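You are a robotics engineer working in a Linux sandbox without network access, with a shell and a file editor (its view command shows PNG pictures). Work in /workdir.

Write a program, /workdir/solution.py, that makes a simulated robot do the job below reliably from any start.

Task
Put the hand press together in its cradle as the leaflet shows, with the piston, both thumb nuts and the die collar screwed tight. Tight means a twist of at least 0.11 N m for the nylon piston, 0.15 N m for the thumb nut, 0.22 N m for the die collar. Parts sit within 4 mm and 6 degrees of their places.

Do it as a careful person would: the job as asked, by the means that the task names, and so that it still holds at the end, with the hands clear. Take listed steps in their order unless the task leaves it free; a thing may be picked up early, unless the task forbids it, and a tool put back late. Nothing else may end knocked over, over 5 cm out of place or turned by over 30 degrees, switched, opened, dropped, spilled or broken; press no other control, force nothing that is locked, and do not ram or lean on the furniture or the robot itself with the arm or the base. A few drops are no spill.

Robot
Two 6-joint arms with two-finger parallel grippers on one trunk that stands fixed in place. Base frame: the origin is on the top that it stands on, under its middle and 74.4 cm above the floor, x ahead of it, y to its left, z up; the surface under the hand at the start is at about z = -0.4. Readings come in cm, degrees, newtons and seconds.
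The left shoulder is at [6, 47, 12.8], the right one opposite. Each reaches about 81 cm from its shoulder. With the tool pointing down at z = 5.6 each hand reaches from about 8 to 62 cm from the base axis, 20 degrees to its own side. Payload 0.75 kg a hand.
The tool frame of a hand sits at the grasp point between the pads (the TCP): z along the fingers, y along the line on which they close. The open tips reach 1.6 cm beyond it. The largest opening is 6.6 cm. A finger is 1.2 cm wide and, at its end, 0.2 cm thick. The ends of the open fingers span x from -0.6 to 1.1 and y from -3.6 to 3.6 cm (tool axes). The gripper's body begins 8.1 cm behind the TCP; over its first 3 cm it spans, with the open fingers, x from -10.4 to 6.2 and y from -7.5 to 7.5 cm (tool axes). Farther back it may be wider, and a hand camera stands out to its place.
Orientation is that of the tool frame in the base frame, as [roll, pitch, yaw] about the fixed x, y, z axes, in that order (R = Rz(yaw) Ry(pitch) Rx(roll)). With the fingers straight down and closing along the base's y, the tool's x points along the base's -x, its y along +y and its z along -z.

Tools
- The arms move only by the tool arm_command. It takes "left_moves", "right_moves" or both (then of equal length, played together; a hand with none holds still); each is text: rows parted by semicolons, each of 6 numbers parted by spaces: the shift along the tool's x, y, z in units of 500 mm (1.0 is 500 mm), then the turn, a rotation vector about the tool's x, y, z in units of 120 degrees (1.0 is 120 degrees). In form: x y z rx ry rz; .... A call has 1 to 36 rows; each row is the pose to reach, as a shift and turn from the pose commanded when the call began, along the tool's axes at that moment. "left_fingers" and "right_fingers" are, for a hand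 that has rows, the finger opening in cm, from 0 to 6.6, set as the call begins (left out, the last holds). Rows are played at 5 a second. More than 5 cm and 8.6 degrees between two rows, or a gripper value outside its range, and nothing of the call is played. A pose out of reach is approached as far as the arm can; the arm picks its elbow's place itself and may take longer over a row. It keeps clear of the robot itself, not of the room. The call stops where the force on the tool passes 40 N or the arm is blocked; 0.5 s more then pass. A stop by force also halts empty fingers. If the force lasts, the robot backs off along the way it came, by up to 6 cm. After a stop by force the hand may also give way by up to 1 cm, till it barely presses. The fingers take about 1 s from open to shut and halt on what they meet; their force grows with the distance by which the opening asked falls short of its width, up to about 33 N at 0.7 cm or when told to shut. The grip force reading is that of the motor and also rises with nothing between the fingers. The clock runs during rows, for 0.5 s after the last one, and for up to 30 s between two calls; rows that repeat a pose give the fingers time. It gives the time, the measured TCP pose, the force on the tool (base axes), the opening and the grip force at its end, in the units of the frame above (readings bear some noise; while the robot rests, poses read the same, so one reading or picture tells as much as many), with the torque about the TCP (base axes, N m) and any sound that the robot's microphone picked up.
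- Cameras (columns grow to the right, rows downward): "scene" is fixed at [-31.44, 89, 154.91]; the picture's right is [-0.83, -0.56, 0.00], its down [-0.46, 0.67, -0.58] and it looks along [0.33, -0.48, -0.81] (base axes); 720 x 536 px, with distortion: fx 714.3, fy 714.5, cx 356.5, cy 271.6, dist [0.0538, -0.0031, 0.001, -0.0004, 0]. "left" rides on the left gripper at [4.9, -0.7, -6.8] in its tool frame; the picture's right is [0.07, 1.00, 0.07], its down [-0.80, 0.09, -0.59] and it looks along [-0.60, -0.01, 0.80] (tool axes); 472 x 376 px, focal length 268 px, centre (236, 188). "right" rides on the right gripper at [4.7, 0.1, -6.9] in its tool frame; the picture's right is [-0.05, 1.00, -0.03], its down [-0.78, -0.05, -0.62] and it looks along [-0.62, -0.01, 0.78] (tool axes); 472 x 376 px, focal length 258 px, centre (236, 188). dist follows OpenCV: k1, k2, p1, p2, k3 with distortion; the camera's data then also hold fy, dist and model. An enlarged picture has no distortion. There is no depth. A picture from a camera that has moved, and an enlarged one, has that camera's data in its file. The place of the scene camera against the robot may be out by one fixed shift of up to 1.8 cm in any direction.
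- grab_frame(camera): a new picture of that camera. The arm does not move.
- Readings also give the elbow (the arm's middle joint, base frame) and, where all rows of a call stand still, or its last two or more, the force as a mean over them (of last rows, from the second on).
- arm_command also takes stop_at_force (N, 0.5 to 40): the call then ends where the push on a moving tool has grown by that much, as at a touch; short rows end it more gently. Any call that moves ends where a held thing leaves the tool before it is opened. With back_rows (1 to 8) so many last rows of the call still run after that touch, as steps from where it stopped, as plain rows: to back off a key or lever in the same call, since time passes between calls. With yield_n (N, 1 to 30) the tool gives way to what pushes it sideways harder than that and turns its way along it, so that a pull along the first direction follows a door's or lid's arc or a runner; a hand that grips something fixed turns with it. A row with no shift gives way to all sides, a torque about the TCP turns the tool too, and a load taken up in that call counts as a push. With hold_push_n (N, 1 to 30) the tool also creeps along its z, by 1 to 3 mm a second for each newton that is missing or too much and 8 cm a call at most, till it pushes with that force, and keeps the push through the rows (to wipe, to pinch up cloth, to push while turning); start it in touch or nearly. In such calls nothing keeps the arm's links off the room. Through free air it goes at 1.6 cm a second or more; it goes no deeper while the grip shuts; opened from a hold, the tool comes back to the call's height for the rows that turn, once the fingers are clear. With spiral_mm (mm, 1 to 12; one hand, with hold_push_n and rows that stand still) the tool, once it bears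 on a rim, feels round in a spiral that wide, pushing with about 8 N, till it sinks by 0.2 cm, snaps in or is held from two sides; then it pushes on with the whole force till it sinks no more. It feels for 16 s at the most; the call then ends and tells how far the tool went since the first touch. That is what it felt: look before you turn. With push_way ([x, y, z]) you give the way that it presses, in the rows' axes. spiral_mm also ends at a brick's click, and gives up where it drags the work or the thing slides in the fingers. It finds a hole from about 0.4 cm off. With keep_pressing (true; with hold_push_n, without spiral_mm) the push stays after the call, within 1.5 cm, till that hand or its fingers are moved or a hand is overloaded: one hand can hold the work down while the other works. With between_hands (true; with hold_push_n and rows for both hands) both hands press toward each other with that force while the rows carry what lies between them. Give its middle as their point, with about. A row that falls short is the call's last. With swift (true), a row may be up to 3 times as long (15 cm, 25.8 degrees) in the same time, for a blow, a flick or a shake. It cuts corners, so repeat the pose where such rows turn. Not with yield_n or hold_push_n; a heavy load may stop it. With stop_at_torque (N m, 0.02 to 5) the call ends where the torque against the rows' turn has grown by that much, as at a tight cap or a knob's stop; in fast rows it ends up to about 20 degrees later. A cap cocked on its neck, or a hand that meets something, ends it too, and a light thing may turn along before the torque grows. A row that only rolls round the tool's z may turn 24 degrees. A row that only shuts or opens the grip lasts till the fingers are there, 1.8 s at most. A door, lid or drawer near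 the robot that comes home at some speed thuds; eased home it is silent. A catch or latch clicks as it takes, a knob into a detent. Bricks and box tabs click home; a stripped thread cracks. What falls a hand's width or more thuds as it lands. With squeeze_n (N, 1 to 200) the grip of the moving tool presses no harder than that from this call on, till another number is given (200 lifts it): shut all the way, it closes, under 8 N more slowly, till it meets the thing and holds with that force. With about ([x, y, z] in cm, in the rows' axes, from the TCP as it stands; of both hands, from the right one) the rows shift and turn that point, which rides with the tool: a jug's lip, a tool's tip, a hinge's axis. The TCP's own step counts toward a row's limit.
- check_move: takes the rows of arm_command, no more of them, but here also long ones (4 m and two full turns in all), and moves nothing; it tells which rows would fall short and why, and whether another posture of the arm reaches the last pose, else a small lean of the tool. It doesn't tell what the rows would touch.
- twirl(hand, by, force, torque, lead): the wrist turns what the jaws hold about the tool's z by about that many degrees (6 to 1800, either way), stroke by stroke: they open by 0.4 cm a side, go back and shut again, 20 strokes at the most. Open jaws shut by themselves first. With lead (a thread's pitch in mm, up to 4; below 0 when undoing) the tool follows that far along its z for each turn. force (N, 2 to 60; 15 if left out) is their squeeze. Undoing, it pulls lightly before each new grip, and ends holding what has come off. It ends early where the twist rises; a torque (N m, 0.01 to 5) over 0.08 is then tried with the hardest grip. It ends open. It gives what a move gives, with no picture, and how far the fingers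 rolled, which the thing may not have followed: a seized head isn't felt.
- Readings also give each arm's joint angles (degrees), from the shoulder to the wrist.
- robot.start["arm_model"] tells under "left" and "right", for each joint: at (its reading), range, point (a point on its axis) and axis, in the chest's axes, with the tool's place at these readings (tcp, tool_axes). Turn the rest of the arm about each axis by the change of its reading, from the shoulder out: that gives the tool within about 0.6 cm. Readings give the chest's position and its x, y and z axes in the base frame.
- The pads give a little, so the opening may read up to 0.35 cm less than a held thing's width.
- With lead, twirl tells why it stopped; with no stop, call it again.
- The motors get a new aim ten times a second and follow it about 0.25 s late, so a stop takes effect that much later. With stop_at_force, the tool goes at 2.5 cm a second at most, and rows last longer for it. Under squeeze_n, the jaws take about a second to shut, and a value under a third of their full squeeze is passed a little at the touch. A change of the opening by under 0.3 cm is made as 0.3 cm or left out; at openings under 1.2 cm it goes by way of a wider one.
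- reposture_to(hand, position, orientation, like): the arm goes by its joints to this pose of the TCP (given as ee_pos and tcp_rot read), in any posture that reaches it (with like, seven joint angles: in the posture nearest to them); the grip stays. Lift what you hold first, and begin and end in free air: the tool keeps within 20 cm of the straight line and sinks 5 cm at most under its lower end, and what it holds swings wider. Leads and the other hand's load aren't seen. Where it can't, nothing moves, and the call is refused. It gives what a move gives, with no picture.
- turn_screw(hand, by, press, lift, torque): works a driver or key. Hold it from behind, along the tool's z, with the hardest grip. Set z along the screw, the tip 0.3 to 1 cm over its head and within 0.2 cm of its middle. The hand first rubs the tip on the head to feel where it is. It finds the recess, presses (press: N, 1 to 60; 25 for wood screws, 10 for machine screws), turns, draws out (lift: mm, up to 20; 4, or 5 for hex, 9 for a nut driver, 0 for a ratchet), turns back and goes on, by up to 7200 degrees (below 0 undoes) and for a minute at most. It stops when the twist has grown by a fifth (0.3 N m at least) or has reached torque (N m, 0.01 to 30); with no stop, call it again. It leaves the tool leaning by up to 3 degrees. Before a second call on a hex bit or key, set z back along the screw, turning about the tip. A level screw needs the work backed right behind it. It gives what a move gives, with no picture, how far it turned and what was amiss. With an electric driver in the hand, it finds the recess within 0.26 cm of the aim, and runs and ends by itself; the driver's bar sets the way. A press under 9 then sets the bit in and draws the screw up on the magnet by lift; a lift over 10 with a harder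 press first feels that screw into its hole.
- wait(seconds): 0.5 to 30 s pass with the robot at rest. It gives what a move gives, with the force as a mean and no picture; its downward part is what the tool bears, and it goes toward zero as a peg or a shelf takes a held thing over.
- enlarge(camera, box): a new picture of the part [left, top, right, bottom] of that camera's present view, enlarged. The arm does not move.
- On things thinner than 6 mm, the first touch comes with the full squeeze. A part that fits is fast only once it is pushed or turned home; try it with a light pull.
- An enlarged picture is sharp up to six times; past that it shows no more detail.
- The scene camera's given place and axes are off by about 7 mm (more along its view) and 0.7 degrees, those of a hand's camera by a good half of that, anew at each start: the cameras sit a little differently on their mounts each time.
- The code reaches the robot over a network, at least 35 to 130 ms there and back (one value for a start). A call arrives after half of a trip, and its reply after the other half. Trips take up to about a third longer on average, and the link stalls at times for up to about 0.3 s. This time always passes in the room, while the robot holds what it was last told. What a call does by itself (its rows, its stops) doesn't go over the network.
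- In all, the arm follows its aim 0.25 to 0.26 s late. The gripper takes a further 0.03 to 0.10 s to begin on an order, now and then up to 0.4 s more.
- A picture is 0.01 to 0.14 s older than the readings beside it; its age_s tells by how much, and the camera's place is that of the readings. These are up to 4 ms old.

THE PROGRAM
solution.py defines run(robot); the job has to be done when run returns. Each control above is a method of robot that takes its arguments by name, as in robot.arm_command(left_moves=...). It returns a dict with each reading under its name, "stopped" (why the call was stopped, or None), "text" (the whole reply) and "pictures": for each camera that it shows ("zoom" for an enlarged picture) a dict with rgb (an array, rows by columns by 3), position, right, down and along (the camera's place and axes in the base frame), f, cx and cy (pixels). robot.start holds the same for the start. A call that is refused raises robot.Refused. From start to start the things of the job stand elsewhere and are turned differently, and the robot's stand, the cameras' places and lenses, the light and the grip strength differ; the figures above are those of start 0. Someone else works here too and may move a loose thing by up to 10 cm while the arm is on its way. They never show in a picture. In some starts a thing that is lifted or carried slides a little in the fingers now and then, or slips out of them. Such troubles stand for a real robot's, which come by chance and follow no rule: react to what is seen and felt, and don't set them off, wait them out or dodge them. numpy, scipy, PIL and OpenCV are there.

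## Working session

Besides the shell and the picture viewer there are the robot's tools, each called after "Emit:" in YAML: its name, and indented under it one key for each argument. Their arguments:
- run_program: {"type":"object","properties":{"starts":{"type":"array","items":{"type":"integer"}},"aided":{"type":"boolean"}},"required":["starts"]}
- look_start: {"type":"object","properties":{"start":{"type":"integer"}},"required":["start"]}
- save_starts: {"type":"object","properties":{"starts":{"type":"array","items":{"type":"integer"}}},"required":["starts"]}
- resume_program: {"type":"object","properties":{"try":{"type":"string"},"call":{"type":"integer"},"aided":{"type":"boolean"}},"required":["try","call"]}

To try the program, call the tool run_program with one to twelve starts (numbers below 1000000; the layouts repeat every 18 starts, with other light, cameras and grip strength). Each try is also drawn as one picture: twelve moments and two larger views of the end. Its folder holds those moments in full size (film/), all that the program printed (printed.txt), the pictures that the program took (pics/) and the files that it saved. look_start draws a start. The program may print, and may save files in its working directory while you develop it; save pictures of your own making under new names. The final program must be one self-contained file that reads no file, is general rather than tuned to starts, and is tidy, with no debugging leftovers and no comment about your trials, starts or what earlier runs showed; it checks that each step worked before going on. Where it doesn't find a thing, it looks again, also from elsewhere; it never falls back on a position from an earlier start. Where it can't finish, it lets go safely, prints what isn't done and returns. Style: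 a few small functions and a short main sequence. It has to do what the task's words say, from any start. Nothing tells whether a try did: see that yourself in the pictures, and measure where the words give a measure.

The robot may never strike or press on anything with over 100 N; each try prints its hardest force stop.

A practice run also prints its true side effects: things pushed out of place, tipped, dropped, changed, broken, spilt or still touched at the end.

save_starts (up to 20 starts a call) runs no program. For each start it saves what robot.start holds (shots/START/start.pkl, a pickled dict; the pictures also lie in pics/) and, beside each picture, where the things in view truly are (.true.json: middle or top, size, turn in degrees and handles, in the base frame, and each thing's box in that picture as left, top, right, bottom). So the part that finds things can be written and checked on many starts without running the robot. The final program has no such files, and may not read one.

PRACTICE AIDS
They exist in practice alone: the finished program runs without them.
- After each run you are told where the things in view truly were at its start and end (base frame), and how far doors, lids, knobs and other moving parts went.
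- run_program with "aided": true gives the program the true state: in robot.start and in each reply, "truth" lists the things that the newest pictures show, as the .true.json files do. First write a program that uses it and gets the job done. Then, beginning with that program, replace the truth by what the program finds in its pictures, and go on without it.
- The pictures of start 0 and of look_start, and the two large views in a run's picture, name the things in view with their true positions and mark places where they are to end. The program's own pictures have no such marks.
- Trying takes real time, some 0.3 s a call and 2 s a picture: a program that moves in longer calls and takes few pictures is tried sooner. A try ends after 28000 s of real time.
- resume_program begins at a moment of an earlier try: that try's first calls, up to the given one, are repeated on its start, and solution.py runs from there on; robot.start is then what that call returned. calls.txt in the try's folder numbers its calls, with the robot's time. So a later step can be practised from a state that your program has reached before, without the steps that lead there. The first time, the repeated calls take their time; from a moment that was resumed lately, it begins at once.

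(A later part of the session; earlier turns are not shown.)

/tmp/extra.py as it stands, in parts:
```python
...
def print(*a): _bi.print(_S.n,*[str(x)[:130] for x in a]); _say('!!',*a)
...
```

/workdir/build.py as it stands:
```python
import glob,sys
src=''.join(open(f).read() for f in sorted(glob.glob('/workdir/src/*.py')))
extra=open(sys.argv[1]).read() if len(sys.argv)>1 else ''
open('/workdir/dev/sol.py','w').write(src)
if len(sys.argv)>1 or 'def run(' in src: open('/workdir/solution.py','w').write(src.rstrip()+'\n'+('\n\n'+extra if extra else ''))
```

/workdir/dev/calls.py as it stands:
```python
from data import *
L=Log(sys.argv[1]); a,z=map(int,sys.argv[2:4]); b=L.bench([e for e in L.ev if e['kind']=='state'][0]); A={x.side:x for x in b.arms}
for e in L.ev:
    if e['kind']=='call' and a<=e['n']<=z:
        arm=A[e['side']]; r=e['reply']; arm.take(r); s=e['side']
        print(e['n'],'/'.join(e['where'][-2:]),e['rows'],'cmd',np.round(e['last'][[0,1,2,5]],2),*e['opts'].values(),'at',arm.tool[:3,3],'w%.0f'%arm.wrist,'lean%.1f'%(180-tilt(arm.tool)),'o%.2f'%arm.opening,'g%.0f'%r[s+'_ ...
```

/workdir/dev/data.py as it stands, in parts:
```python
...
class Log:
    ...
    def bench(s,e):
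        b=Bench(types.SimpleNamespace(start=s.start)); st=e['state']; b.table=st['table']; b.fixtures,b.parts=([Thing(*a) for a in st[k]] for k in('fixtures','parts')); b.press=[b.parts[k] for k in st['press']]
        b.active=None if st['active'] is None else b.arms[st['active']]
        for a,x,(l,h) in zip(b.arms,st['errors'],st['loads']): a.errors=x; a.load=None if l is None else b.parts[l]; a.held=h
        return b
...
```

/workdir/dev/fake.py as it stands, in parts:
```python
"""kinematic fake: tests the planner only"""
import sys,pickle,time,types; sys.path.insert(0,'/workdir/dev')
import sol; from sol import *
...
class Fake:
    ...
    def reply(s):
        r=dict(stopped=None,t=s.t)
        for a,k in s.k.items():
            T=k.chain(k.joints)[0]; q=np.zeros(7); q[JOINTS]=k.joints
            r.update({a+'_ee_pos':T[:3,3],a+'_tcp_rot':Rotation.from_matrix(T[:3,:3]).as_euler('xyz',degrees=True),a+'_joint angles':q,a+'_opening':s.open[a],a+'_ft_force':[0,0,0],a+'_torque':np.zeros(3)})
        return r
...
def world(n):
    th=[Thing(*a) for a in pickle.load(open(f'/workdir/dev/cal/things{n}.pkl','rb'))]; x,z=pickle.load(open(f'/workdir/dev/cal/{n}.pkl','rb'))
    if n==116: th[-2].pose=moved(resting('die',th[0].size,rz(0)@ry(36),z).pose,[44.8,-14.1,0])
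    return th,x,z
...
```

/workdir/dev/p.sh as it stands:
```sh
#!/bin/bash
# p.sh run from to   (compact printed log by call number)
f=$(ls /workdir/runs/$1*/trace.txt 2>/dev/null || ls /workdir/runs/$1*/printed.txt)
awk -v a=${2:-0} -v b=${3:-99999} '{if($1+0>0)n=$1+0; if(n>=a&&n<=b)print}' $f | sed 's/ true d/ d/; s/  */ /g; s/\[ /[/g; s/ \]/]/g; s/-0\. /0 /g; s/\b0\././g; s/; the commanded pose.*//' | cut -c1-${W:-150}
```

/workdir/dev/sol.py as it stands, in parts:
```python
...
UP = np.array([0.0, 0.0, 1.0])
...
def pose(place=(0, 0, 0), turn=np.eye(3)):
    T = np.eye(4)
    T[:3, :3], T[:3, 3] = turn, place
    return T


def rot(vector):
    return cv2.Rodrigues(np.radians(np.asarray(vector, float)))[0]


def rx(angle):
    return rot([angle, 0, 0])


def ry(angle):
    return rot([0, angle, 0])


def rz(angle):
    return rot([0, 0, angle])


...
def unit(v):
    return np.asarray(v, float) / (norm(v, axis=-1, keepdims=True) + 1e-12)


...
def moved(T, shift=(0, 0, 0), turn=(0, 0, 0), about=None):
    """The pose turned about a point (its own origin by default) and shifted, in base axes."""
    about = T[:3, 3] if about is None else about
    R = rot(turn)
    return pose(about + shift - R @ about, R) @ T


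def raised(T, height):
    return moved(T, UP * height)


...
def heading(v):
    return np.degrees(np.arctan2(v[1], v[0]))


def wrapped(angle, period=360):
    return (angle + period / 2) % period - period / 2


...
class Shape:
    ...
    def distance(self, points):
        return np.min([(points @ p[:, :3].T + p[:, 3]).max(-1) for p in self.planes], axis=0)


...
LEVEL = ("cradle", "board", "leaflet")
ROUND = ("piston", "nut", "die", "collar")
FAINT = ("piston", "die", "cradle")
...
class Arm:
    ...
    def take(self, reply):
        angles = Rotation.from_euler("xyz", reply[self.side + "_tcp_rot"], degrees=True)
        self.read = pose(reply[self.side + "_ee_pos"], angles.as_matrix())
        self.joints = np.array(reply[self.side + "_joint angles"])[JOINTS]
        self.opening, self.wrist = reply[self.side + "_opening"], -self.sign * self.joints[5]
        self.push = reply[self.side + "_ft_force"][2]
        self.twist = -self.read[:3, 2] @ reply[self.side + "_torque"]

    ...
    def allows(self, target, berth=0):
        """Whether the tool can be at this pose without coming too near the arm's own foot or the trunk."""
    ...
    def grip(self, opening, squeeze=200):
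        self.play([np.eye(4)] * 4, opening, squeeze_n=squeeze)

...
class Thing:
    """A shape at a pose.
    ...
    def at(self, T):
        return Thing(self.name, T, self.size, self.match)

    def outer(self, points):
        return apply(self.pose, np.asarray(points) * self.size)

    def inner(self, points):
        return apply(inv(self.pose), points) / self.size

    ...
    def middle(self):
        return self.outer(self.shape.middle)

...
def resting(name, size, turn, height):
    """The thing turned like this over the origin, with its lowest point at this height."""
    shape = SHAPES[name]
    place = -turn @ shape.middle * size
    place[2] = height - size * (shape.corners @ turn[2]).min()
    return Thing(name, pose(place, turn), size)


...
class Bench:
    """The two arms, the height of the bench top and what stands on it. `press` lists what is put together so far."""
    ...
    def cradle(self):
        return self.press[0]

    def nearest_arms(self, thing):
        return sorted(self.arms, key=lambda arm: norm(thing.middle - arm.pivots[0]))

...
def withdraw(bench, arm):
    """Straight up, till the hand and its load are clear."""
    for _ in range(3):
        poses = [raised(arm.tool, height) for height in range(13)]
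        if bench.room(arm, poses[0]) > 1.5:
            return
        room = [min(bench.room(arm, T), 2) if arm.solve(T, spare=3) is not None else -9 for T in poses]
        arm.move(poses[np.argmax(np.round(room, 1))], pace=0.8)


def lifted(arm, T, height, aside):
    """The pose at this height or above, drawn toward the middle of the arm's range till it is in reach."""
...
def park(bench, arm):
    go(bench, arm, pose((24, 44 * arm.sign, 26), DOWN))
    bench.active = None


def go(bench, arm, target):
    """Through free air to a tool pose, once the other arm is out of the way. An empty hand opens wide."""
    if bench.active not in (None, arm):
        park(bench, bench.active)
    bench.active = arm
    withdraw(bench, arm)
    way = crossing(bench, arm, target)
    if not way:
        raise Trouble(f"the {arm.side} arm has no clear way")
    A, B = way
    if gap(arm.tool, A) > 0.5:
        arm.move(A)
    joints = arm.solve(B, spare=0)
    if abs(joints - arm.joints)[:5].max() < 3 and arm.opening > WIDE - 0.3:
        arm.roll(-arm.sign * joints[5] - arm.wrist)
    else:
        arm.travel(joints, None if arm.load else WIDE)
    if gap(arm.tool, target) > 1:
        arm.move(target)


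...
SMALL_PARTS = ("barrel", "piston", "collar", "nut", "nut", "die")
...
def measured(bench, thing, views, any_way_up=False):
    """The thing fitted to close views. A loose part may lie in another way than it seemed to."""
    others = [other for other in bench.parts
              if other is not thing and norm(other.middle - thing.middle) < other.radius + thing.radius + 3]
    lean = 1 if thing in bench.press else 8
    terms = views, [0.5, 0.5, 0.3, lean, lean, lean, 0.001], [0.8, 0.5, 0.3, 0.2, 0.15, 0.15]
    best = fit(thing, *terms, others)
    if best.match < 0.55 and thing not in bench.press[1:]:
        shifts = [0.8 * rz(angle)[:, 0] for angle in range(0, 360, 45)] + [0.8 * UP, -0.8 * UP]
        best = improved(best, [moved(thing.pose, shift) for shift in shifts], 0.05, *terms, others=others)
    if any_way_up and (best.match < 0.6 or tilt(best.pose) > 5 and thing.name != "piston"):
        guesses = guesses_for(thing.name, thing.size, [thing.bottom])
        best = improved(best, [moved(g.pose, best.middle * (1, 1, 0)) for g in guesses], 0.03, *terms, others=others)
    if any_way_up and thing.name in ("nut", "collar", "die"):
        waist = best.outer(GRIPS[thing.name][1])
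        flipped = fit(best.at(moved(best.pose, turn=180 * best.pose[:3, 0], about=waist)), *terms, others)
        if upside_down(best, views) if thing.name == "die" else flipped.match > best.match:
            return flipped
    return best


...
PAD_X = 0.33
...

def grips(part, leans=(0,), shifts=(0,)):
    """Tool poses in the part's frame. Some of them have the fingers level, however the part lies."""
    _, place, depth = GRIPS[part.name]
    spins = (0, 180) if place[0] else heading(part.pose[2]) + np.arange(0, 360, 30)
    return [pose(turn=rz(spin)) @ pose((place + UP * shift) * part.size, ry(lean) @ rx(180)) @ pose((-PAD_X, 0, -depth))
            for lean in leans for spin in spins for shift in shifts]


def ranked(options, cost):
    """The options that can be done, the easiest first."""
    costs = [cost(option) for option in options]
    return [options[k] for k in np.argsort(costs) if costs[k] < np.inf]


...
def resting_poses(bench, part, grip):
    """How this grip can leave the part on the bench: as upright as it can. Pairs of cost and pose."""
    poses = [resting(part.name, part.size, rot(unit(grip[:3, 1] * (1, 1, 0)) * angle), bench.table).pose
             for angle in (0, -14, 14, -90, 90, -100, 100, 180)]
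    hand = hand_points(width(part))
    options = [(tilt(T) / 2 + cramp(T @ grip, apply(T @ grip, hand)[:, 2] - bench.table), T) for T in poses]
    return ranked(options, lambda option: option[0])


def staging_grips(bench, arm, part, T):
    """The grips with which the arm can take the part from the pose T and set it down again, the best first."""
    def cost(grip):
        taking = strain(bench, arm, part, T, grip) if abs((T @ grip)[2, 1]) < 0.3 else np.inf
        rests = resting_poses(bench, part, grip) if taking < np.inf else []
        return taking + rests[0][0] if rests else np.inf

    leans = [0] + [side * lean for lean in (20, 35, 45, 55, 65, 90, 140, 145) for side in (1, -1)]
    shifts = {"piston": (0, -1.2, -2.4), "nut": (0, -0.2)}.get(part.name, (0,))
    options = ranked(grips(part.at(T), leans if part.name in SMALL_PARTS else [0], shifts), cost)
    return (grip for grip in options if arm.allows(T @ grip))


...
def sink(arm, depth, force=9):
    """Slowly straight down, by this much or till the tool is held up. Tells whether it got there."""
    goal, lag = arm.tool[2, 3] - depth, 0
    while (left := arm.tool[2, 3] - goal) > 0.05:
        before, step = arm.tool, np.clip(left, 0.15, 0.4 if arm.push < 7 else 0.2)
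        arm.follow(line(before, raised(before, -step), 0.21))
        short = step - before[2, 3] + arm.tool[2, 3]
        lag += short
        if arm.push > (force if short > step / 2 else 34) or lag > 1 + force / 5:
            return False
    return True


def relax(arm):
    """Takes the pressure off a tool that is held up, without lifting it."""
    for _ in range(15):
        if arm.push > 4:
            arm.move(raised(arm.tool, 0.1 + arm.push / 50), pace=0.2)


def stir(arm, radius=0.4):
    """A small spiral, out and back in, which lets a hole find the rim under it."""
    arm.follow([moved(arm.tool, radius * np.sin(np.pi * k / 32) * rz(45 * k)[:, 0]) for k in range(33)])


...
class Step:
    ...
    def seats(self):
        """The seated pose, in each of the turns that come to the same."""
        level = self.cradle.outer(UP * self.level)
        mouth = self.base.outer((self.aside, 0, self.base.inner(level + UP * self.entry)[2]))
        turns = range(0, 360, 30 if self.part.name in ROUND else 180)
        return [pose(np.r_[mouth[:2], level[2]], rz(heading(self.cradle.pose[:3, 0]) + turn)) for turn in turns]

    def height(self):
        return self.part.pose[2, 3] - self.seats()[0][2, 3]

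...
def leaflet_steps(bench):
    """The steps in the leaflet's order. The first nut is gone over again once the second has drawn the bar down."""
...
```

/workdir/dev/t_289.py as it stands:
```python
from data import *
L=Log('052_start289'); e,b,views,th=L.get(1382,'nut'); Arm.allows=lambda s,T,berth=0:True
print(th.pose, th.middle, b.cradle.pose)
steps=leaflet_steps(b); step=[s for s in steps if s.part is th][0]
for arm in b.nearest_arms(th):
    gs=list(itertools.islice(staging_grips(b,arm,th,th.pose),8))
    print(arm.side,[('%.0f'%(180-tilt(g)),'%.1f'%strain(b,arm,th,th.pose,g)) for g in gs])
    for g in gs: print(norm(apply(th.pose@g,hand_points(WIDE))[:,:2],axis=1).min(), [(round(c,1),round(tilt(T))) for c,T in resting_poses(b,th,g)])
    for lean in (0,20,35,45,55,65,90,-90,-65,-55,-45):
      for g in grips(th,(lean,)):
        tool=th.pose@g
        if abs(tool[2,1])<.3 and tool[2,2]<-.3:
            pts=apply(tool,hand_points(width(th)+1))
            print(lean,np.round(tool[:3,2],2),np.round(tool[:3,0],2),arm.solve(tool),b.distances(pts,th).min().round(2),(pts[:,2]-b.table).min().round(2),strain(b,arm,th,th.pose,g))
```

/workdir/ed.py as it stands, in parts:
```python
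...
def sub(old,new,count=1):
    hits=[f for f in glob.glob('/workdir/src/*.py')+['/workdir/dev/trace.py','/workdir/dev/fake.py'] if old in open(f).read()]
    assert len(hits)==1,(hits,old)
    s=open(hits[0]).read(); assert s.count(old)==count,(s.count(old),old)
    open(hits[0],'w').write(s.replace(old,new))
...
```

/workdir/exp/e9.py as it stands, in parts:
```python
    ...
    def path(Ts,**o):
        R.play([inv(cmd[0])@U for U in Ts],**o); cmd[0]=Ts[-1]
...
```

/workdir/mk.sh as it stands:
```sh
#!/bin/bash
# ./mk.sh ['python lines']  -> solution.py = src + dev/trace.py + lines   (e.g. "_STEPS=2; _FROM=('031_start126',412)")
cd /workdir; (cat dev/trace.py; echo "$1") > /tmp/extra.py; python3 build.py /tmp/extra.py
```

```bash
cd /workdir && cat ed.py && cat > /tmp/e1.py <<'E'
import sys; sys.path.insert(0,'/workdir')
from ed import *
sub('''    for _ in range(3):
        if 1 < step.height() < 3.5 and not sink(arm, (arm.tool - tool)[2, 3] + 1.2, force=22):
            stir(arm, 1.3)
    sink(arm, (arm.tool - tool)[2, 3] + step.height() + 0.8, force=34)
    relax(arm)
    bar.pose = raised(bar.pose, np.clip((arm.tool - tool)[2, 3] + 0.4, -step.height(), 0))
''','''    try:
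        for _ in range(3):
            if 1 < step.height() < 3.5 and not sink(arm, (arm.tool - tool)[2, 3] + 1.2, force=22):
                stir(arm, 1.3)
        sink(arm, (arm.tool - tool)[2, 3] + step.height() + 0.8, force=29)
        relax(arm)
    finally:
        bar.pose = raised(bar.pose, np.clip((arm.tool - tool)[2, 3] + 0.4, -step.height(), 0))
''')
sub("(force if short > step / 2 else 34)","(force if short > step / 2 else 32)")
sub('''def grips(part, leans=(0,), shifts=(0,)):''','''def grips(part, leans=(0,), shifts=(0,), twist=0):''')
sub('''    return [pose(turn=rz(spin)) @ pose((place + UP * shift) * part.size, ry(lean) @ rx(180)) @ pose((-PAD_X, 0, -depth))
            for lean''','''    hand = pose(turn=rx(180) @ rz(twist)) @ pose((-PAD_X, 0, -depth))
    return [pose(turn=rz(spin)) @ pose((place + UP * shift) * part.size, ry(lean)) @ hand
            for lean''')
sub('''    poses = [resting(part.name, part.size, rot(unit(grip[:3, 1] * (1, 1, 0)) * angle), bench.table).pose
             for angle in (0, -14, 14, -90, 90, -100, 100, 180)]''','''    axis = unit(grip[:3, 1 if abs(grip[2, 1]) < 0.7 else 0] * (1, 1, 0))
    poses = [resting(part.name, part.size, rot(axis * angle), bench.table).pose
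             for angle in (0, -14, 14, -90, 90, -100, 100, 180)]''')
sub('''    options = ranked(grips(part.at(T), leans if part.name in SMALL_PARTS else [0], shifts), cost)
    return (grip for grip in options if arm.allows(T @ grip))''','''    by_sides = grips(part.at(T), leans if part.name in SMALL_PARTS else [0], shifts)
    by_faces = grips(part.at(T), (90, -90), twist=90) if part.name in SQUAT else []
    return (grip for grip in ranked(by_sides + by_faces, cost) if arm.allows(T @ grip))''')
sub('''ROUND = ("piston", "nut", "die", "collar")''','''SQUAT = ("nut", "die", "collar")
ROUND = ("piston", *SQUAT)''')
sub('''thing.name in ("nut", "collar", "die"):''','''thing.name in SQUAT:''')
E
python3 /tmp/e1.py && python3 build.py && cat > dev/t_mc.py <<'E'
import sys; sys.path.insert(0,'/workdir/dev')
import fake,sol; from sol import *
rng=np.random.default_rng(int(sys.argv[1])); N=int(sys.argv[2]); tot=bad=far=face=0
for n in map(int,sys.argv[3:]):
    th,x,z=fake.world(108+n); rb=fake.Fake(); b=Bench(rb)
    for a in b.arms: a.errors=x[a.side]; a.take(rb.reply()); park(b,a)
    b.table=z; b.parts=[t for t in th if t.name not in('board','leaflet')]; b.press=b.parts[:1]
    dark,pale=b.parts[1].pose,b.parts[2].pose; along=dark[:3,0]+pale[:3,0]*np.sign(dark[:3,0]@pale[:3,0])
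    b.fixtures=[Thing("robot",pose(UP*z),1),Thing("rack",pose(np.r_[(dark+pale)[:2,3]/2,z],rz(heading(along))),1)]+[t for t in th if t.name in('board','leaflet')]
    steps=leaflet_steps(b)
    for k,st in enumerate(steps):
        p=st.part
        if p.name in SMALL_PARTS and p not in b.press:
            home=p.pose
            for i in range(N):
                for _ in range(200):
                    c=[p.at(home).middle,b.cradle.middle,np.array([15,0,0])][rng.integers(3)]; xy=c[:2]+rng.normal(0,5,2)
                    R=rz(rng.uniform(0,360))@(rx(96) if p.name=='barrel' else ry({'piston':95,'die':38}.get(p.name,90)))
                    p.pose=moved(resting(p.name,p.size,R,z).pose,np.r_[xy,0])
                    if min(t.shape.distance(t.inner(p.outer(p.shape.points))).min() for t in b.parts+b.fixtures if t is not p and t.name!='rack')>0: break
                g=[next(staging_grips(b,a,p,p.pose),None) for a in b.nearest_arms(p)]; tot+=1
                if g[0] is None and g[1] is None:
                    bad+=1; near=min(((t.shape.distance(t.inner(p.outer(p.shape.points))).min(),t.name) for t in b.parts+b.fixtures if t is not p))
                    print('L%d'%n,p.name,p.middle[:2],'axis %.0f'%heading(p.pose[:3,2]),'near %.1f %s'%near,'cradle frame',b.cradle.inner(p.middle)[:2],'%.0f'%wrapped(heading(p.pose[:3,2])-heading(b.cradle.pose[:3,0])),flush=True)
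                elif g[0] is None: far+=1
                elif abs(g[0][2,1])>.7: face+=1
        p.pose=st.seats()[0]; b.press.append(p)
print('total',tot,'bad',bad,'other arm',far,'faces',face)
E
(python3 dev/t_mc.py 1 2 0 1 2 3 4 5 6 7 8 > /tmp/mc1.txt &  python3 dev/t_mc.py 2 2 9 10 11 12 13 14 15 16 17 > /tmp/mc2.txt; wait; cat /tmp/mc1.txt /tmp/mc2.txt)
```

```text
import glob
def sub(old,new,count=1):
    hits=[f for f in glob.glob('/workdir/src/*.py')+['/workdir/dev/trace.py','/workdir/dev/fake.py'] if old in open(f).read()]
    assert len(hits)==1,(hits,old)
    s=open(hits[0]).read(); assert s.count(old)==count,(s.count(old),old)
    open(hits[0],'w').write(s.replace(old,new))
def redef(name,new,indent=''):
    """replace a whole def/class"""
    import re
    pat=re.compile(r'^%s(def|class) %s\b.*?(?=\n+^%s\S|\n+^\S|\n*\Z)'%(indent,name,indent),re.S|re.M)
    hits=[f for f in glob.glob('/workdir/src/*.py') if pat.search(open(f).read())]; assert len(hits)==1,(name,hits)
    s=open(hits[0]).read(); assert len(pat.findall(s))==1,name
    open(hits[0],'w').write(pat.sub(lambda m:new.strip('\n'),s))
L1 barrel [ 44.7 -18.1] axis 92 near 0.3 board cradle frame [-17.9 -20.3] 11
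L1 nut [14.6  0.5] axis -179 near 3.8 cradle cradle frame [-5.1  9.9] 100
L5 collar [18.6 14.7] axis 32 near 0.2 cradle cradle frame [4.8 6.7] -61
L6 nut [9.7 0.5] axis 85 near 3.1 robot cradle frame [20.9 16.9] -14
total 108 bad 4 other arm 0 faces 17
L9 nut [16.4 -1.4] axis 71 near 0.0 cradle cradle frame [-5.3  6.3] -16
L10 barrel [41.1 -5.5] axis -153 near 0.2 board cradle frame [-17.1 -10.4] 114
L13 nut [42.   4.7] axis 18 near 0.6 cradle cradle frame [ 6.1 -6.9] -39
L14 barrel [ 46.2 -32.5] axis 122 near 0.0 board cradle frame [-20.6 -16.9] 21
L14 die [11.6 -3.5] axis 52 near 4.1 rack cradle frame [13.8 11.2] -48
L17 die [15.3  1.9] axis -142 near 1.2 cradle cradle frame [-10.9   7.8] 153
L17 die [6.5 3.4] axis 28 near 0.6 robot cradle frame [-13.2  16.1] -37
total 108 bad 7 other arm 0 faces 12
```

```bash
cd /workdir && (cd dev; python3 t_289.py | grep -A8 -E "^(right|left)" | head -30); W=170 dev/p.sh 052_start295 1640 1900 | grep -v "cradle\|home\|attempt"; echo; W=170 dev/p.sh 052_start304 1820 1900; cat dev/trace.py
```

```text
right [('90', '0.5'), ('90', '1.0')]
6.108544485840071 [(np.float64(45.2), 90), (np.float64(50.7), 100)]
6.651083120192768 [(np.float64(45.2), 90), (np.float64(50.7), 100)]
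20 [ 0.81  0.48 -0.34] [0.29 0.17 0.94] [107.3   35.44 114.77 -97.3   62.27 -35.14] -3.02 -6.49 inf
35 [ 0.71  0.42 -0.57] [0.49 0.29 0.82] [103.74  28.43 113.75 -83.84  49.21 -50.76] -3.32 -2.61 inf
45 [ 0.61  0.36 -0.71] [0.61 0.36 0.71] None -2.7 0.13 inf
55 [ 0.49  0.29 -0.82] [0.7  0.42 0.58] None -1.56 0.35 inf
65 [ 0.36  0.22 -0.91] [0.78 0.46 0.42] None -0.64 0.38 inf
90 [ 0.  0. -1.] [0.86 0.51 0.  ] [  83.48   29.65   88.31   -4.51   59.69 -131.99] -0.57 0.55 inf
--
left [('90', '0.6'), ('90', '0.9')]
6.651083120192768 [(np.float64(45.2), 90), (np.float64(50.7), 100)]
6.108544485840071 [(np.float64(45.2), 90), (np.float64(50.7), 100)]
20 [ 0.81  0.48 -0.34] [0.29 0.17 0.94] None -3.02 -6.49 inf
35 [ 0.71  0.42 -0.57] [0.49 0.29 0.82] None -3.32 -2.61 inf
45 [ 0.61  0.36 -0.71] [0.61 0.36 0.71] None -2.7 0.13 inf
55 [ 0.49  0.29 -0.82] [0.7  0.42 0.58] None -1.56 0.35 inf
65 [ 0.36  0.22 -0.91] [0.78 0.46 0.42] None -0.64 0.38 inf
90 [ 0.  0. -1.] [0.86 0.51 0.  ] [ 81.72  32.87  82.48  -1.33  65.3  -66.49] -0.57 0.55 inf
1662 2121 see r nut 3 m0.72 at [29.38 -6.88 9.61] moved [.09 . -.01] tilt .7 d[-.1 .2 .1] tilt 0 yaw 112.0
1662 2121 begun nut [-.02 .06 .05] tilt .7 yaw .9
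1681 2149 sink 4.02 True [.14 .05 -4.06] push 2
1682 2149 stroke h0.05 m0.72 [29.39 -6.86 9.79] [.03 .23 1.05] w-68
1687 2160 TEXT right hand out of reach, approached as far as the arm can: row 1 (row 1: the arm can't take that pose from this posture; short by .0 cm and 3.0 degrees)
1688 2160 stroke h0.03 m0.62 [29.55 -6.3 9.67] [-1.84 .13 .81] w3
1688 2160 !! nut: the nut is not between the fingers
1711 2177 see r nut 3 m0.68 at [29.44 -6.39 9.61] moved [-.12 -.16 .03] tilt .6 d[-.2 .3 .1] tilt 0 yaw 112.0
1711 2177 begun nut [.01 . .07] tilt .6 yaw -.1
1728 2210 sink 3.65 True [.06 .02 -3.67] push 2
1729 2210 stroke h0.07 m0.66 [29.39 -6.33 9.74] [-.14 .01 1.11] w-69
1737 2219 stroke h0.07 m0.69 [29.38 -6.36 9.7] [.09 -.03 1.15] w-66
1755 2241 tighten .30 [.04 .01 .01 0 .17 .19 .17 .09 .05 . -.05 .01 .17 .32 .39]
1778 2256 see r nut 3 m0.70 at [29.4 -6.45 9.61] moved [. -.1 -.] tilt .2 d[-.1 .3 .1] tilt 0 yaw 110.0
1778 2256 finish nut True [. . .07] tilt .2 yaw -.1
1778 2256 ===== die real 4209
1797 2266 see r barrel 3 m0.70 at [29.11 -1.33 10.45] moved [-.02 .07 .] tilt .1 d[-.2 .3 .1] tilt 0 yaw 92.0
1804 2278 see r die 3 m0.72 at [35.43 -41.01 1.85] moved [-.07 . .14] tilt .4 d[.3 .3 .3] tilt 0 yaw -177.0
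1804 2278 pick right die lean 0 strain .4
1812 2297 see r die 1 m0.84 at [35.49 -40.99 1.79] moved [.06 .01 -.06] tilt .7 d[.4 .3 .2] tilt 0 yaw -177.0
1820 2306 sink 2.91 True [.07 -.04 -2.99] push 4
1824 2310 hand die m0.79 open -.18 shift [-.05 -.05 .05] turn [0 .2 -.1] d[.4 .2 .2] tilt 2 yaw -178.0
1828 2319 hand die m0.85 open -.18 shift [.04 .03 .2] turn [0 .6 .] d[-.2 .3 .2] tilt 2 yaw -141.0
1839 2341 hand die m0.59 open -.99 shift [.26 -.01 .06] turn [0 -.5 -.] d[-.3 .1 .8] tilt 4 yaw -140.0
1839 2341 lower die False height .70
1839 2341 !! die: the die sits too awkwardly in the hand
1844 2350 hand die m0.80 open -1.00 shift [-.28 .06 .67] turn [-.7 -.8 .1] d[0 .2 .1] tilt 4 yaw -119.0
1849 2357 sink 1.56 False [-.02 .14 -.98] push 11
1854 2364 set down die [17.85 -9.22 .81]
1874 2378 see r barrel 3 m0.73 at [29.13 -1.32 10.45] moved [.01 -.04 -.01] tilt .3 d[-.2 .3 .2] tilt 0 yaw 92.0
1884 2394 see r die 3 m0.11 at [17.7 -9.5 .33] moved [-.15 -.28 -.47] tilt 167.2 d[6.1 4.9 -.5] tilt 0 yaw -118.0

1840 2258 see l cradle 3 m0.74 at [28.46 6.8 4.19] moved [. .01 -.02] tilt .2 d[.2 .2 .1] tilt 0 yaw -97.0
1840 2258 see l die 3 m0.72 at [28.48 6.62 12.66] moved [-.01 .02 -.21] tilt .6 d[.2 .2 .2] tilt 0 yaw 89.0
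1840 2258 finish die True [.01 .02 -.01] tilt .6 yaw -30.8
1840 2258 ===== collar real 3934
1840 2258 attempt
1849 2288 see r collar 2 m0.63 at [16.97 -38.14 .39] moved [-.01 -.01 -.02] tilt 1.0 d[.3 .2 -.] tilt 0 yaw 9.0
1852 2288 pick right collar lean 20 strain 3.9
1858 2306 home 1 [.03 .02 .01] [.1 -.4 -.1] elbow 145
1859 2306 see r collar 1 m0.06 at [16.69 -37.83 .29] moved [-.29 .31 -.09] tilt 2.0 d[-9.6 3.2 -.1] tilt 0 yaw 14.0
1859 2306 !! collar: the collar has moved
1859 2306 attempt
1866 2326 see r collar 2 m0.11 at [16.29 -38.28 .31] moved [-.68 -.14 -.08] tilt 153.4 d[-10. 2.7 -.1] tilt 0 yaw 14.0
# ---- development tracing (appended to the build; not part of the final program)
import pickle as _pk, time as _time, os as _os, types as _types, traceback as _tb
np.set_printoptions(precision=2,suppress=True,linewidth=220)
_S=_types.SimpleNamespace(n=0,t=0,k=0,bench=None,truth=[],t0=_time.time(),robot=None)
def _v6(T): return np.r_[T[:3,3],rotvec(T)]
import builtins as _bi, fcntl as _fc, ctypes as _ct, gc as _gc
def _say(*a): _bi.print('%4d %5.0f'%(_S.n,_S.t),*a,flush=True,file=open('trace.txt','a'))
def print(*a): _bi.print(_S.n,*[str(x)[:130] for x in a]); _say('!!',*a)
def _lock():
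    if not _S.lock: _S.lock=open('/tmp/lock%d'%(_os.getpid()%2),'w'); _fc.flock(_S.lock,_fc.LOCK_EX)
def _unlock():
    _gc.collect(); _ct.CDLL('libc.so.6').malloc_trim(0)
    if _S.lock: _S.lock.close(); _S.lock=None
_S.lock=None; cv2.setNumThreads(1)
class _Proxy:
    def __init__(s,r,start=None): s._r=r; s.start=start or r.start; s.Refused=r.Refused
    def __getattr__(s,name):
        def call(**k):
            r=getattr(s._r,name)(**k); _S.n+=1; _S.t=r.get('t',_S.t)
            if r.get('truth'): _S.truth=r['truth']
            x=[l for l in r['text'].split('\n') if any(w in l.lower() for w in('sound','heard','short','reach','thud','crack','click'))]
            if name=='arm_command':
                side='left' if 'left_moves' in k else 'right'; rows=k[side+'_moves'].split(';')
                _dump('call',n=_S.n,t=_S.t,side=side,rows=len(rows),last=np.array(rows[-1].split(),float)*[50,50,50,120,120,120],opts={a:b for a,b in k.items() if 'moves' not in a},
                      where=[f.name for f in _tb.extract_stack()[:-2] if f.name not in('_','<lambda>')][-4:],reply={a:b for a,b in r.items() if a.startswith(side) or a=='stopped'})
            if x and name not in('enlarge','check_move'): _say('      TEXT',' | '.join(x)[:200])
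            return r
        return call
_WORD={'pale bar':'pale','dark bar':'dark','barrel':'barrel','die':'steel','piston':'piston','nut':'nut','collar':'collar','cradle':'cradle'}
def _true(th):
    ts=[t for t in _S.truth if _WORD.get(th.name,'?') in t['name']]
    if not ts: return ''
    t=min(ts,key=lambda t:norm(th.middle-t['centre'])); return 'true d%s tilt %s yaw %s'%(np.round(th.middle-t['centre'],1),t['tilt'],t['yaw'])
def _pack(v):
    return dict(side=v.arm.side,jpg=cv2.imencode('.jpg',v.rgb,[cv2.IMWRITE_JPEG_QUALITY,96,cv2.IMWRITE_JPEG_SAMPLING_FACTOR,cv2.IMWRITE_JPEG_SAMPLING_FACTOR_444])[1],**{k:getattr(v,k) for k in('joints','opening','read','lens')})
def _state():
    b=_S.bench; f=lambda L:[(t.name,t.pose.copy(),t.size,t.match) for t in L]
    return dict(n=_S.n,t=_S.t,errors=[a.errors for a in b.arms],table=b.table,fixtures=f(b.fixtures),parts=f(b.parts),press=[b.parts.index(p) for p in b.press],
                active=b.active and b.arms.index(b.active),loads=[(a.load and b.parts.index(a.load),a.held) for a in b.arms],truth=_S.truth)
_LOG=[0,0]
def _dump(kind,**d):
    blob=_pk.dumps(dict(kind=kind,**d)); _LOG[1]+=len(blob)
    if _LOG[1]>30e6: _LOG[:]=_LOG[0]+1,len(blob)
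    open('log%d.pkl'%_LOG[0],'ab').write(blob)
def _wrap(name):
    def deco(f):
        old=globals()[name]; globals()[name]=lambda *a,**k:f(old,*a,**k)
    return deco
_view_of=Arm.view_of
def _vo(arm,th): _S.view=_view_of(arm,th); return _S.view
Arm.view_of=_vo
@_wrap('scan')
def _(old,b,*a):
    _S.bench=b; v=old(b,*a); _dump('scan',views=[_pack(x) for x in v],state=_state()); _say('scan',len(v)); _unlock(); _lock(); return v
@_wrap('survey')
def _(old,b):
    _S.bench=b
    if _RESUME:
        st=_RESUME; _S.n=st['n']; b.table=st['table']; b.fixtures,b.parts=([Thing(*a) for a in st[k]] for k in('fixtures','parts')); b.press=[b.parts[k] for k in st['press']]
        b.active=None if st['active'] is None else b.arms[st['active']]
        for a,e,(l,h) in zip(b.arms,st['errors'],st['loads']): a.errors=e; a.take(_S.now); a.load=None if l is None else b.parts[l]; a.held=h
        return
    old(b); _unlock(); _say('survey table %.2f size %.3f real %.0f'%(b.table,b.parts[0].size,_time.time()-_S.t0),' | '.join('%s %.2f (%.0f,%.0f) t%.0f'%(t.name[:4],t.match,*t.middle[:2],tilt(t.pose)) for t in b.parts+b.fixtures[2:]))
@_wrap('measured')
def _(old,b,th,views,*a):
    st=_state(); r=old(b,th,views,*a); _dump('measured',views=[_pack(x) for x in views],state=st,index=b.parts.index(th),result=(r.pose,r.match))
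    _S.seen=r
    if _S.quiet: return r
    _say('   see',b.active.side[0],th.name,len(views),'m%.2f'%r.match,'at',r.middle,'moved',r.middle-th.middle,'tilt %.1f'%tilt(r.pose),_true(r)); return r
@_wrap('check_load')
def _(old,*a):
    arm=a[-1]; st=_state(); h=arm.held; r=old(*a); _dump('load',views=[_pack(_S.view)],state=st,index=_S.bench.parts.index(arm.load),result=(arm.load.pose,arm.load.match))
    _say('   hand',arm.load.name,'m%.2f'%arm.load.match,'open %.2f'%(arm.opening-width(arm.load)),'shift',apply(arm.held,arm.load.shape.middle)-apply(h,arm.load.shape.middle),'turn',np.round(rotvec(arm.held@inv(h)),1),_true(arm.load)); return r
@_wrap('home_in')
def _(old,arm,T,tip,*a):
    n=_S.n; r=old(arm,T,tip,*a); _say('   home',_S.n-n-2,apply(arm.tool,tip)-apply(T,tip),np.round(rotvec(arm.tool@inv(T)),1),'elbow %.0f'%arm.joints[2]); return r
@_wrap('sink')
def _(old,arm,d,*a,**k):
    T=arm.tool; r=old(arm,d,*a,**k); _say('   sink %.2f'%d,r,arm.tool[:3,3]-T[:3,3],'push %.0f'%arm.push); return r
@_wrap('pick')
def _(old,b,arm,part,G):
    _say(' pick',arm.side,part.name,'lean %.0f'%(180-tilt(G)),'strain %.1f'%strain(b,arm,part,part.pose,G)); return old(b,arm,part,G)
@_wrap('set_down')
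def _(old,b,arm,*a):
    p=arm.load; old(b,arm,*a); _say(' set down',p.name,p.middle)
@_wrap('lower')
def _(old,b,arm,step,*a):
    r=old(b,arm,step,*a); _say(' lower',step.part.name,r,'height %.2f'%step.height()); return r
@_wrap('tighten')
def _(old,arm,need):
    tw=[]; roll=arm.roll
    def r(*a,**k): roll(*a,**k); tw.append(arm.twist)
    arm.roll=r
    try: res=old(arm,need)
    finally: del arm.roll
    _say(' tighten %.2f'%res,np.array(tw)); return res
@_wrap('finish')
def _(old,b,step):
    r=old(b,step); T=inv(step.seats()[0])@step.part.pose; _say(' finish',step.part.name,r,T[:3,3],'tilt %.1f yaw %.1f'%(tilt(T),wrapped(heading(T[:3,0]),180))); return r
for _n in('screw','press_home'):
    @_wrap(_n)
    def _(old,b,arm,step):
        T=inv(step.seats()[0])@step.part.pose; _say(' begun',step.part.name,T[:3,3],'tilt %.1f yaw %.1f'%(tilt(T),wrapped(heading(T[:3,0]),180))); return old(b,arm,step)
@_wrap('empty_hands')
def _(old,b):
    _dump('state',state=_state()); _say('attempt'); _S.tries+=1
    if _S.tries>_TRIES: raise SystemError('dev abort')
    return old(b)
@_wrap('seek')
def _(old,b,th,*a,**k):
    old(b,th,*a,**k); _unlock(); _say(' seek',th.name,th.middle,'tilt %.0f'%tilt(th.pose),'m%.2f'%_S.found.match,_S.found.middle,_true(th))
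@_wrap('search')
def _(old,*a):
    _S.found=old(*a); return _S.found
@_wrap('stir')
def _(old,arm,*a):
    T=arm.tool; old(arm,*a); _say('   stir',arm.tool[:3,3]-T[:3,3],'push %.0f'%arm.push)
@_wrap('follow_thread')
def _(old,b,arm,step,h):
    _S.quiet=True
    try: return old(b,arm,step,h)
    finally:
        _S.quiet=False; p=GRIPS[step.part.name][1]; _say('      stroke h%.2f m%.2f'%(h,_S.seen.match),_S.seen.outer(p),apply(inv(arm.tool),_S.seen.outer(p)),'w%.0f'%arm.wrist)
_S.quiet=False
@_wrap('attempt')
def _(old,b,step):
    if _S.step is not step:
        if _S.k>=_STEPS: raise SystemError('dev stop')
        _S.step=step; _S.tries=0; _S.k+=1; _say('=====',step.part.name,'real %.0f'%(_time.time()-_S.t0))
    return old(b,step)
_S.step=None
@_wrap('straighten')
def _(old,b,arm,p,t):
    y=skew(b,p)[2]; old(b,arm,p,t); _say(' straighten',p.name,'%.1f -> %.1f'%(y,skew(b,p)[2]))
@_wrap('shared_marks')
def _(old,v):
    r=old(v); _say('marks',len(r)); return r
def _events(folder):
    import glob
    for f in sorted(glob.glob(folder+'/log*.pkl')):
        with open(f,'rb') as h:
            while h.peek(1): yield _pk.load(h)
_run=run; _RESUME=None; _STEPS=99; _TRIES=6; _S.tries=0; _FROM=None
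def run(robot):
    global _RESUME
    start=None
    if _FROM:
        ev=[e for e in _events('/workdir/runs/'+_FROM[0]) if e['kind'] in('start','state','measured')]; start=ev[0]['start']; _RESUME=[e['state'] for e in ev[1:] if e['state']['n']==_FROM[1]][-1]
        _S.now=robot.wait(seconds=.5); _RESUME['n']+=1
    p=_Proxy(robot,start); _dump('start',start=p.start)
    try: _run(p)
    except SystemError: print('DEV ABORT')
    except Exception: _tb.print_exc()
    import resource; print('end real %.0f cpu %.0f rss %.0f'%(_time.time()-_S.t0,_time.process_time(),resource.getrusage(0).ru_maxrss/1e3))
```

```bash
cd /workdir && python3 dev/calls.py 052_start295 1678 1694; grep -h "out of reach" runs/05*/trace.txt runs/04[78]*/trace.txt | cut -c1-220 | head -20; grep -c "out of reach" runs/05*/trace.txt runs/04[78]*/trace.txt | grep -v ":0"
```

```text
1678 sink/follow 3 cmd [ 0.    0.01  0.4  -0.  ] at [29.44 -6.76 11.91] w-68 lean2.0 o3.00 g0 F [2 1 3] tw-0.04 
1679 sink/follow 3 cmd [ 0.    0.01  0.4  -0.  ] at [29.47 -6.73 11.56] w-68 lean2.0 o3.00 g0 F [1 1 3] tw-0.05 
1680 sink/follow 3 cmd [ 0.    0.01  0.4  -0.  ] at [29.53 -6.74 11.05] w-68 lean2.0 o3.00 g0 F [0 2 3] tw-0.06 
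1681 sink/follow 2 cmd [ 0.    0.    0.17 -0.  ] at [29.54 -6.74 10.85] w-68 lean2.0 o3.00 g0 F [1 1 2] tw-0.00 
1683 screw/roll 3 cmd [0.  0.  0.  0.9] at [29.55 -6.75 10.85] w-67 lean2.0 o3.00 g0 F [-1 -1  2] tw0.04 
1684 move/follow 2 cmd [-0.    0.1  -0.02 -0.  ] at [29.4  -7.01 10.6 ] w-67 lean0.8 o3.00 g0 F [-3 -5 -1] tw0.01 
1685 screw/grip 4 cmd [0. 0. 0. 0.] 27.0 0.0 at [29.46 -7.01 10.57] w-68 lean0.6 o2.08 g26 F [-2 -4  0] tw0.10 
1686 screw/roll 10 cmd [ 0.   0.   0.  70.6] 0.1275 at [28.82 -7.44 10.5 ] w2 lean1.4 o1.45 g23 F [ -8 -12   3] tw0.07 
1687 screw/grip 4 cmd [0. 0. 0. 0.] 200 3.0366615122083855 at [28.64 -7.86 10.55] w3 lean2.5 o3.00 g0 F [2 2 0] tw0.03 
1689 move/follow 4 cmd [ 0.12 -0.01 -2.    0.01] at [29.15 -7.07 12.19] w2 lean2.4 o3.00 g0 F [-4 -7 -2] tw-0.04 
1690 move/follow 4 cmd [ 0.27 -0.02 -4.8   0.02] at [29.2  -6.95 16.1 ] w2 lean3.5 o3.00 g0 F [ 1 -1 -4] tw0.01 
1691 go/travel 18 cmd [ -0.66   0.    -0.86 116.28] 6.6 at [29.69 -6.21 17.22] w118 lean0.3 o6.60 g0 F [5 9 1] tw-0.00 
1692 move/follow 3 cmd [ 0.04 -0.12  2.84  0.33] at [29.66 -6.23 14.7 ] w119 lean0.2 o6.60 g0 F [5 8 2] tw0.04 
1687  2160       TEXT right hand out of reach, approached as far as the arm can: row 1 (row 1: the arm can't take that pose from this posture; short by 0.0 cm and 3.0 degrees)
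 402   490       TEXT right hand out of reach, approached as far as the arm can: row 2 (row 2: the arm would meet the robot's body; short by 0.3 cm and 0.0 degrees)
 404   492       TEXT right hand out of reach, approached as far as the arm can: row 3 (row 3: the arm would meet the robot's body; short by 0.3 cm and 0.0 degrees)
 433   484       TEXT right hand out of reach, approached as far as the arm can: row 4 (row 4: the arm would meet the robot's body; short by 1.9 cm and 0.0 degrees)
1815  2333       TEXT right hand out of reach, approached as far as the arm can: row 6 (row 6: the arm would meet the robot's body; short by 0.5 cm and 1.0 degrees)
1816  2334       TEXT right hand out of reach, approached as far as the arm can: row 2 (row 2: the arm would meet the robot's body; short by 0.4 cm and 0.0 degrees)
1817  2335       TEXT right hand out of reach, approached as far as the arm can: row 2 (row 2: the arm would meet the robot's body; short by 0.3 cm and 0.0 degrees)
1818  2336       TEXT right hand out of reach, approached as far as the arm can: row 2 (row 2: the arm would meet the robot's body; short by 0.3 cm and 0.0 degrees)
1819  2337       TEXT right hand out of reach, approached as far as the arm can: row 2 (row 2: the arm would meet the robot's body; short by 0.3 cm and 0.0 degrees)
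1820  2338       TEXT right hand out of reach, approached as far as the arm can: row 2 (row 2: the arm would meet the robot's body; short by 0.3 cm and 0.0 degrees)
1821  2340       TEXT right hand out of reach, approached as far as the arm can: row 2 (row 2: the arm would meet the robot's body; short by 0.4 cm and 0.0 degrees)
1822  2341       TEXT right hand out of reach, approached as far as the arm can: row 3 (row 3: the arm would meet the robot's body; short by 0.3 cm and 0.0 degrees)
1823  2342       TEXT right hand out of reach, approached as far as the arm can: row 2 (row 2: the arm would meet the robot's body; short by 0.3 cm and 0.0 degrees)
runs/052_start295/trace.txt:1
runs/047_start264/trace.txt:2
runs/047_start269/trace.txt:1
runs/048_start281/trace.txt:9
```

```bash
cd /workdir && ./mk.sh "_STEPS=1; _TRIES=8; _FROM=('052_start289',1315)"
```

```text
(no output)
```

Emit:
resume_program:
  try: "052_start289"
  call: 1315
  aided: true

```text
start 289: the program ran to its end; ended at 2200 s after 516 calls; force stops 0; side effects: none; picture: runs/053_start289/film.png
truly, at the start (base frame, cm): pale press bar middle [30.8, 41.9, 3.0], turned 75.0 degrees; brass barrel middle [37.7, -17.8, 4.1], turned 38.0 degrees; dark press bar middle [40.7, 35.6, 2.4], turned 77.0 degrees; steel die middle [25.2, -34.8, 1.5], turned 40.0 degrees; nylon piston middle [31.3, -35.2, 2.2], turned -142.0 degrees; thumb nut middle [20.8, -24.5, 1.5], turned 76.0 degrees; thumb nut middle [19.1, -34.0, 1.5], turned 139.0 degrees; die collar middle [38.8, -35.4, 1.4], turned 57.0 degrees; ribbed bar board middle [36.4, 39.1, 0.8], turned -116.0 degrees; press cradle middle [26.0, 4.4, 4.8], turned -98.0 degrees; brass parts board middle [28.4, -28.3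, 1.1], turned -98.0 degrees; hand press leaflet middle [59.5, 3.4, 13.1], turned -101.0 degrees
truly, at the end (base frame, cm): pale press bar middle [26.0, 4.2, 5.7], turned 82.0 degrees; brass barrel middle [26.0, 4.3, 10.5], turned 83.0 degrees; dark press bar middle [26.0, 4.3, 8.2], turned 82.0 degrees; steel die middle [25.2, -34.8, 1.5], turned 40.0 degrees; thumb nut middle [26.7, 9.6, 9.7], turned -17.0 degrees; thumb nut middle [19.1, -34.0, 1.5], turned 139.0 degrees; die collar middle [38.8, -35.4, 1.4], turned 57.0 degrees; press cradle middle [26.0, 4.3, 4.8], turned -98.0 degrees; brass parts board middle [28.4, -28.3, 1.1], turned -98.0 degrees; hand press leaflet middle [59.5, 3.4, 13.1], turned -101.0 degrees; ribbed bar board middle [36.4, 39.1, 0.8], turned -116.0 degrees
1831 DEV ABORT
1831 end real 3078 cpu 24 rss 157
```

```bash
cd /workdir; W=170 dev/p.sh 053_start289 1315 1700 | grep -v "cradle\|home\|attempt\|stroke" | head -60
```

```text
1316 0 ===== nut real 2067
1329 1548 see r nut 3 m0.67 at [13.58 -.56 1.04] moved [-.16 .37 -.17] tilt 90.1 d[0 .3 .1] tilt 90 yaw -58.0
1337 1548 pick right nut lean 90 strain .5
1346 1574 see r nut 1 m0.70 at [13.52 -.55 .99] moved [-.06 .02 -.05] tilt 88.0 d[-.1 .4 .1] tilt 90 yaw -58.0
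1353 1583 sink 2.64 True [0 .05 -2.72] push 3
1357 1588 hand nut m0.78 open -.69 shift [-.24 .21 .49] turn [-.3 1.1 .3] d[-.1 .6 -.4] tilt 88 yaw -54.0
1368 1599 hand nut m0.73 open -.69 shift [.16 .03 .08] turn [. 1.2 -.1] d[. .4 -.1] tilt 90 yaw 171.0
1374 1607 sink 1.94 False [.03 .05 -1.72] push 12
1378 1612 set down nut [12.06 -8.47 .86]
1386 1625 see r nut 3 m0.69 at [11.96 -8.44 1.08] moved [-.1 .04 .23] tilt 90.1 d[-.1 .4 .2] tilt 90 yaw 171.0
1393 1625 pick right nut lean 65 strain 3.1
1402 1655 see r nut 1 m0.76 at [12.01 -8.42 1.04] moved [.05 .01 -.04] tilt 90.6 d[-.1 .4 .1] tilt 90 yaw 171.0
1409 1664 sink 2.84 True [.03 .03 -2.79] push 2
1414 1669 hand nut m0.76 open -.19 shift [-.09 . -.] turn [. -1.6 -.2] d[-.1 .5 .] tilt 92 yaw 167.0
1433 1689 hand nut m0.74 open -.19 shift [.03 .01 .] turn [. -.8 -.] d[-.2 .4 .3] tilt 15 yaw -92.0
1438 1696 sink 1.55 False [.08 .14 -.94] push 13
1442 1702 set down nut [12.21 -11.92 .87]
1453 1720 see r nut 3 m0.67 at [12.23 -12.29 .85] moved [.02 -.37 -.02] tilt .3 d[-.2 .4 .1] tilt 0 yaw -92.0
1456 1720 pick right nut lean 0 strain .7
1465 1744 see r nut 1 m0.67 at [12.26 -12.25 .75] moved [.02 .04 -.1] tilt 4.6 d[-.1 .5 .] tilt 0 yaw -92.0
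1473 1754 sink 2.89 True [.01 .05 -3.02] push 3
1477 1758 hand nut m0.76 open -.19 shift [.02 0 .02] turn [. 3.2 -.] d[-.2 .3 .2] tilt 2 yaw -85.0
1514 1767 hand nut m0.73 open -.19 shift [-.07 0 .01] turn [. .6 -.] d[. .4 .2] tilt 4 yaw -16.0
1520 1776 sink 2.21 False [0 -.09 -1.64] push 12
1525 1783 set down nut [15.06 .33 .87]
1546 1804 see l barrel 3 m0.77 at [25.97 4.04 10.78] moved [.01 .01 -.03] tilt .3 d[0 -.2 .3] tilt 0 yaw 81.0
1557 1821 see l nut 3 m0.67 at [14.99 -.2 .78] moved [-.07 -.54 -.09] tilt .6 d[0 -.1 .1] tilt 0 yaw -17.0
1558 1821 pick left nut lean 0 strain 1.0
1567 1844 see l nut 1 m0.70 at [14.98 -.21 .78] moved [-.01 -.01 .] tilt .2 d[0 -.1 .1] tilt 0 yaw -17.0
1574 1852 sink 2.68 True [.01 .01 -2.69] push 3
1577 1856 hand nut m0.73 open -.16 shift [-.06 -.04 .05] turn [. 2.2 -.] d[0 -.1 .] tilt 2 yaw -19.0
1581 1863 hand nut m0.79 open -.19 shift [0 .01 .05] turn [. 1.1 -.] d[-.1 -.2 .1] tilt 4 yaw 23.0
1591 1881 hand nut m0.81 open -.19 shift [.02 -.03 -.] turn [0 -.1 .] d[-.1 -.2 .1] tilt 4 yaw 23.0
1596 1887 sink 1.26 False [.01 -.03 -1.18] push 10
1597 1887 hand nut m0.81 open -.19 shift [-.03 . .01] turn [. 3.3 -.] d[0 -.3 .1] tilt 0 yaw 23.0
1597 1887 lower nut True height .38
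1621 1903 see l nut 3 m0.65 at [26.87 9.29 10.41] moved [.01 .06 .1] tilt 1.4 d[0 -.2 .2] tilt 0 yaw 23.0
1621 1903 begun nut [.04 -.01 .57] tilt 1.4 yaw -33.0
1638 1931 sink 3.80 True [.04 -.02 -3.81] push 2
```

```bash
cd /workdir && ./mk.sh "_TRIES=11" && rm -rf dev/src_054 && cp -r src dev/src_054 && df -h /workdir | tail -1
```

```text
/dev/vda        252G   20G   62G  24% /
```

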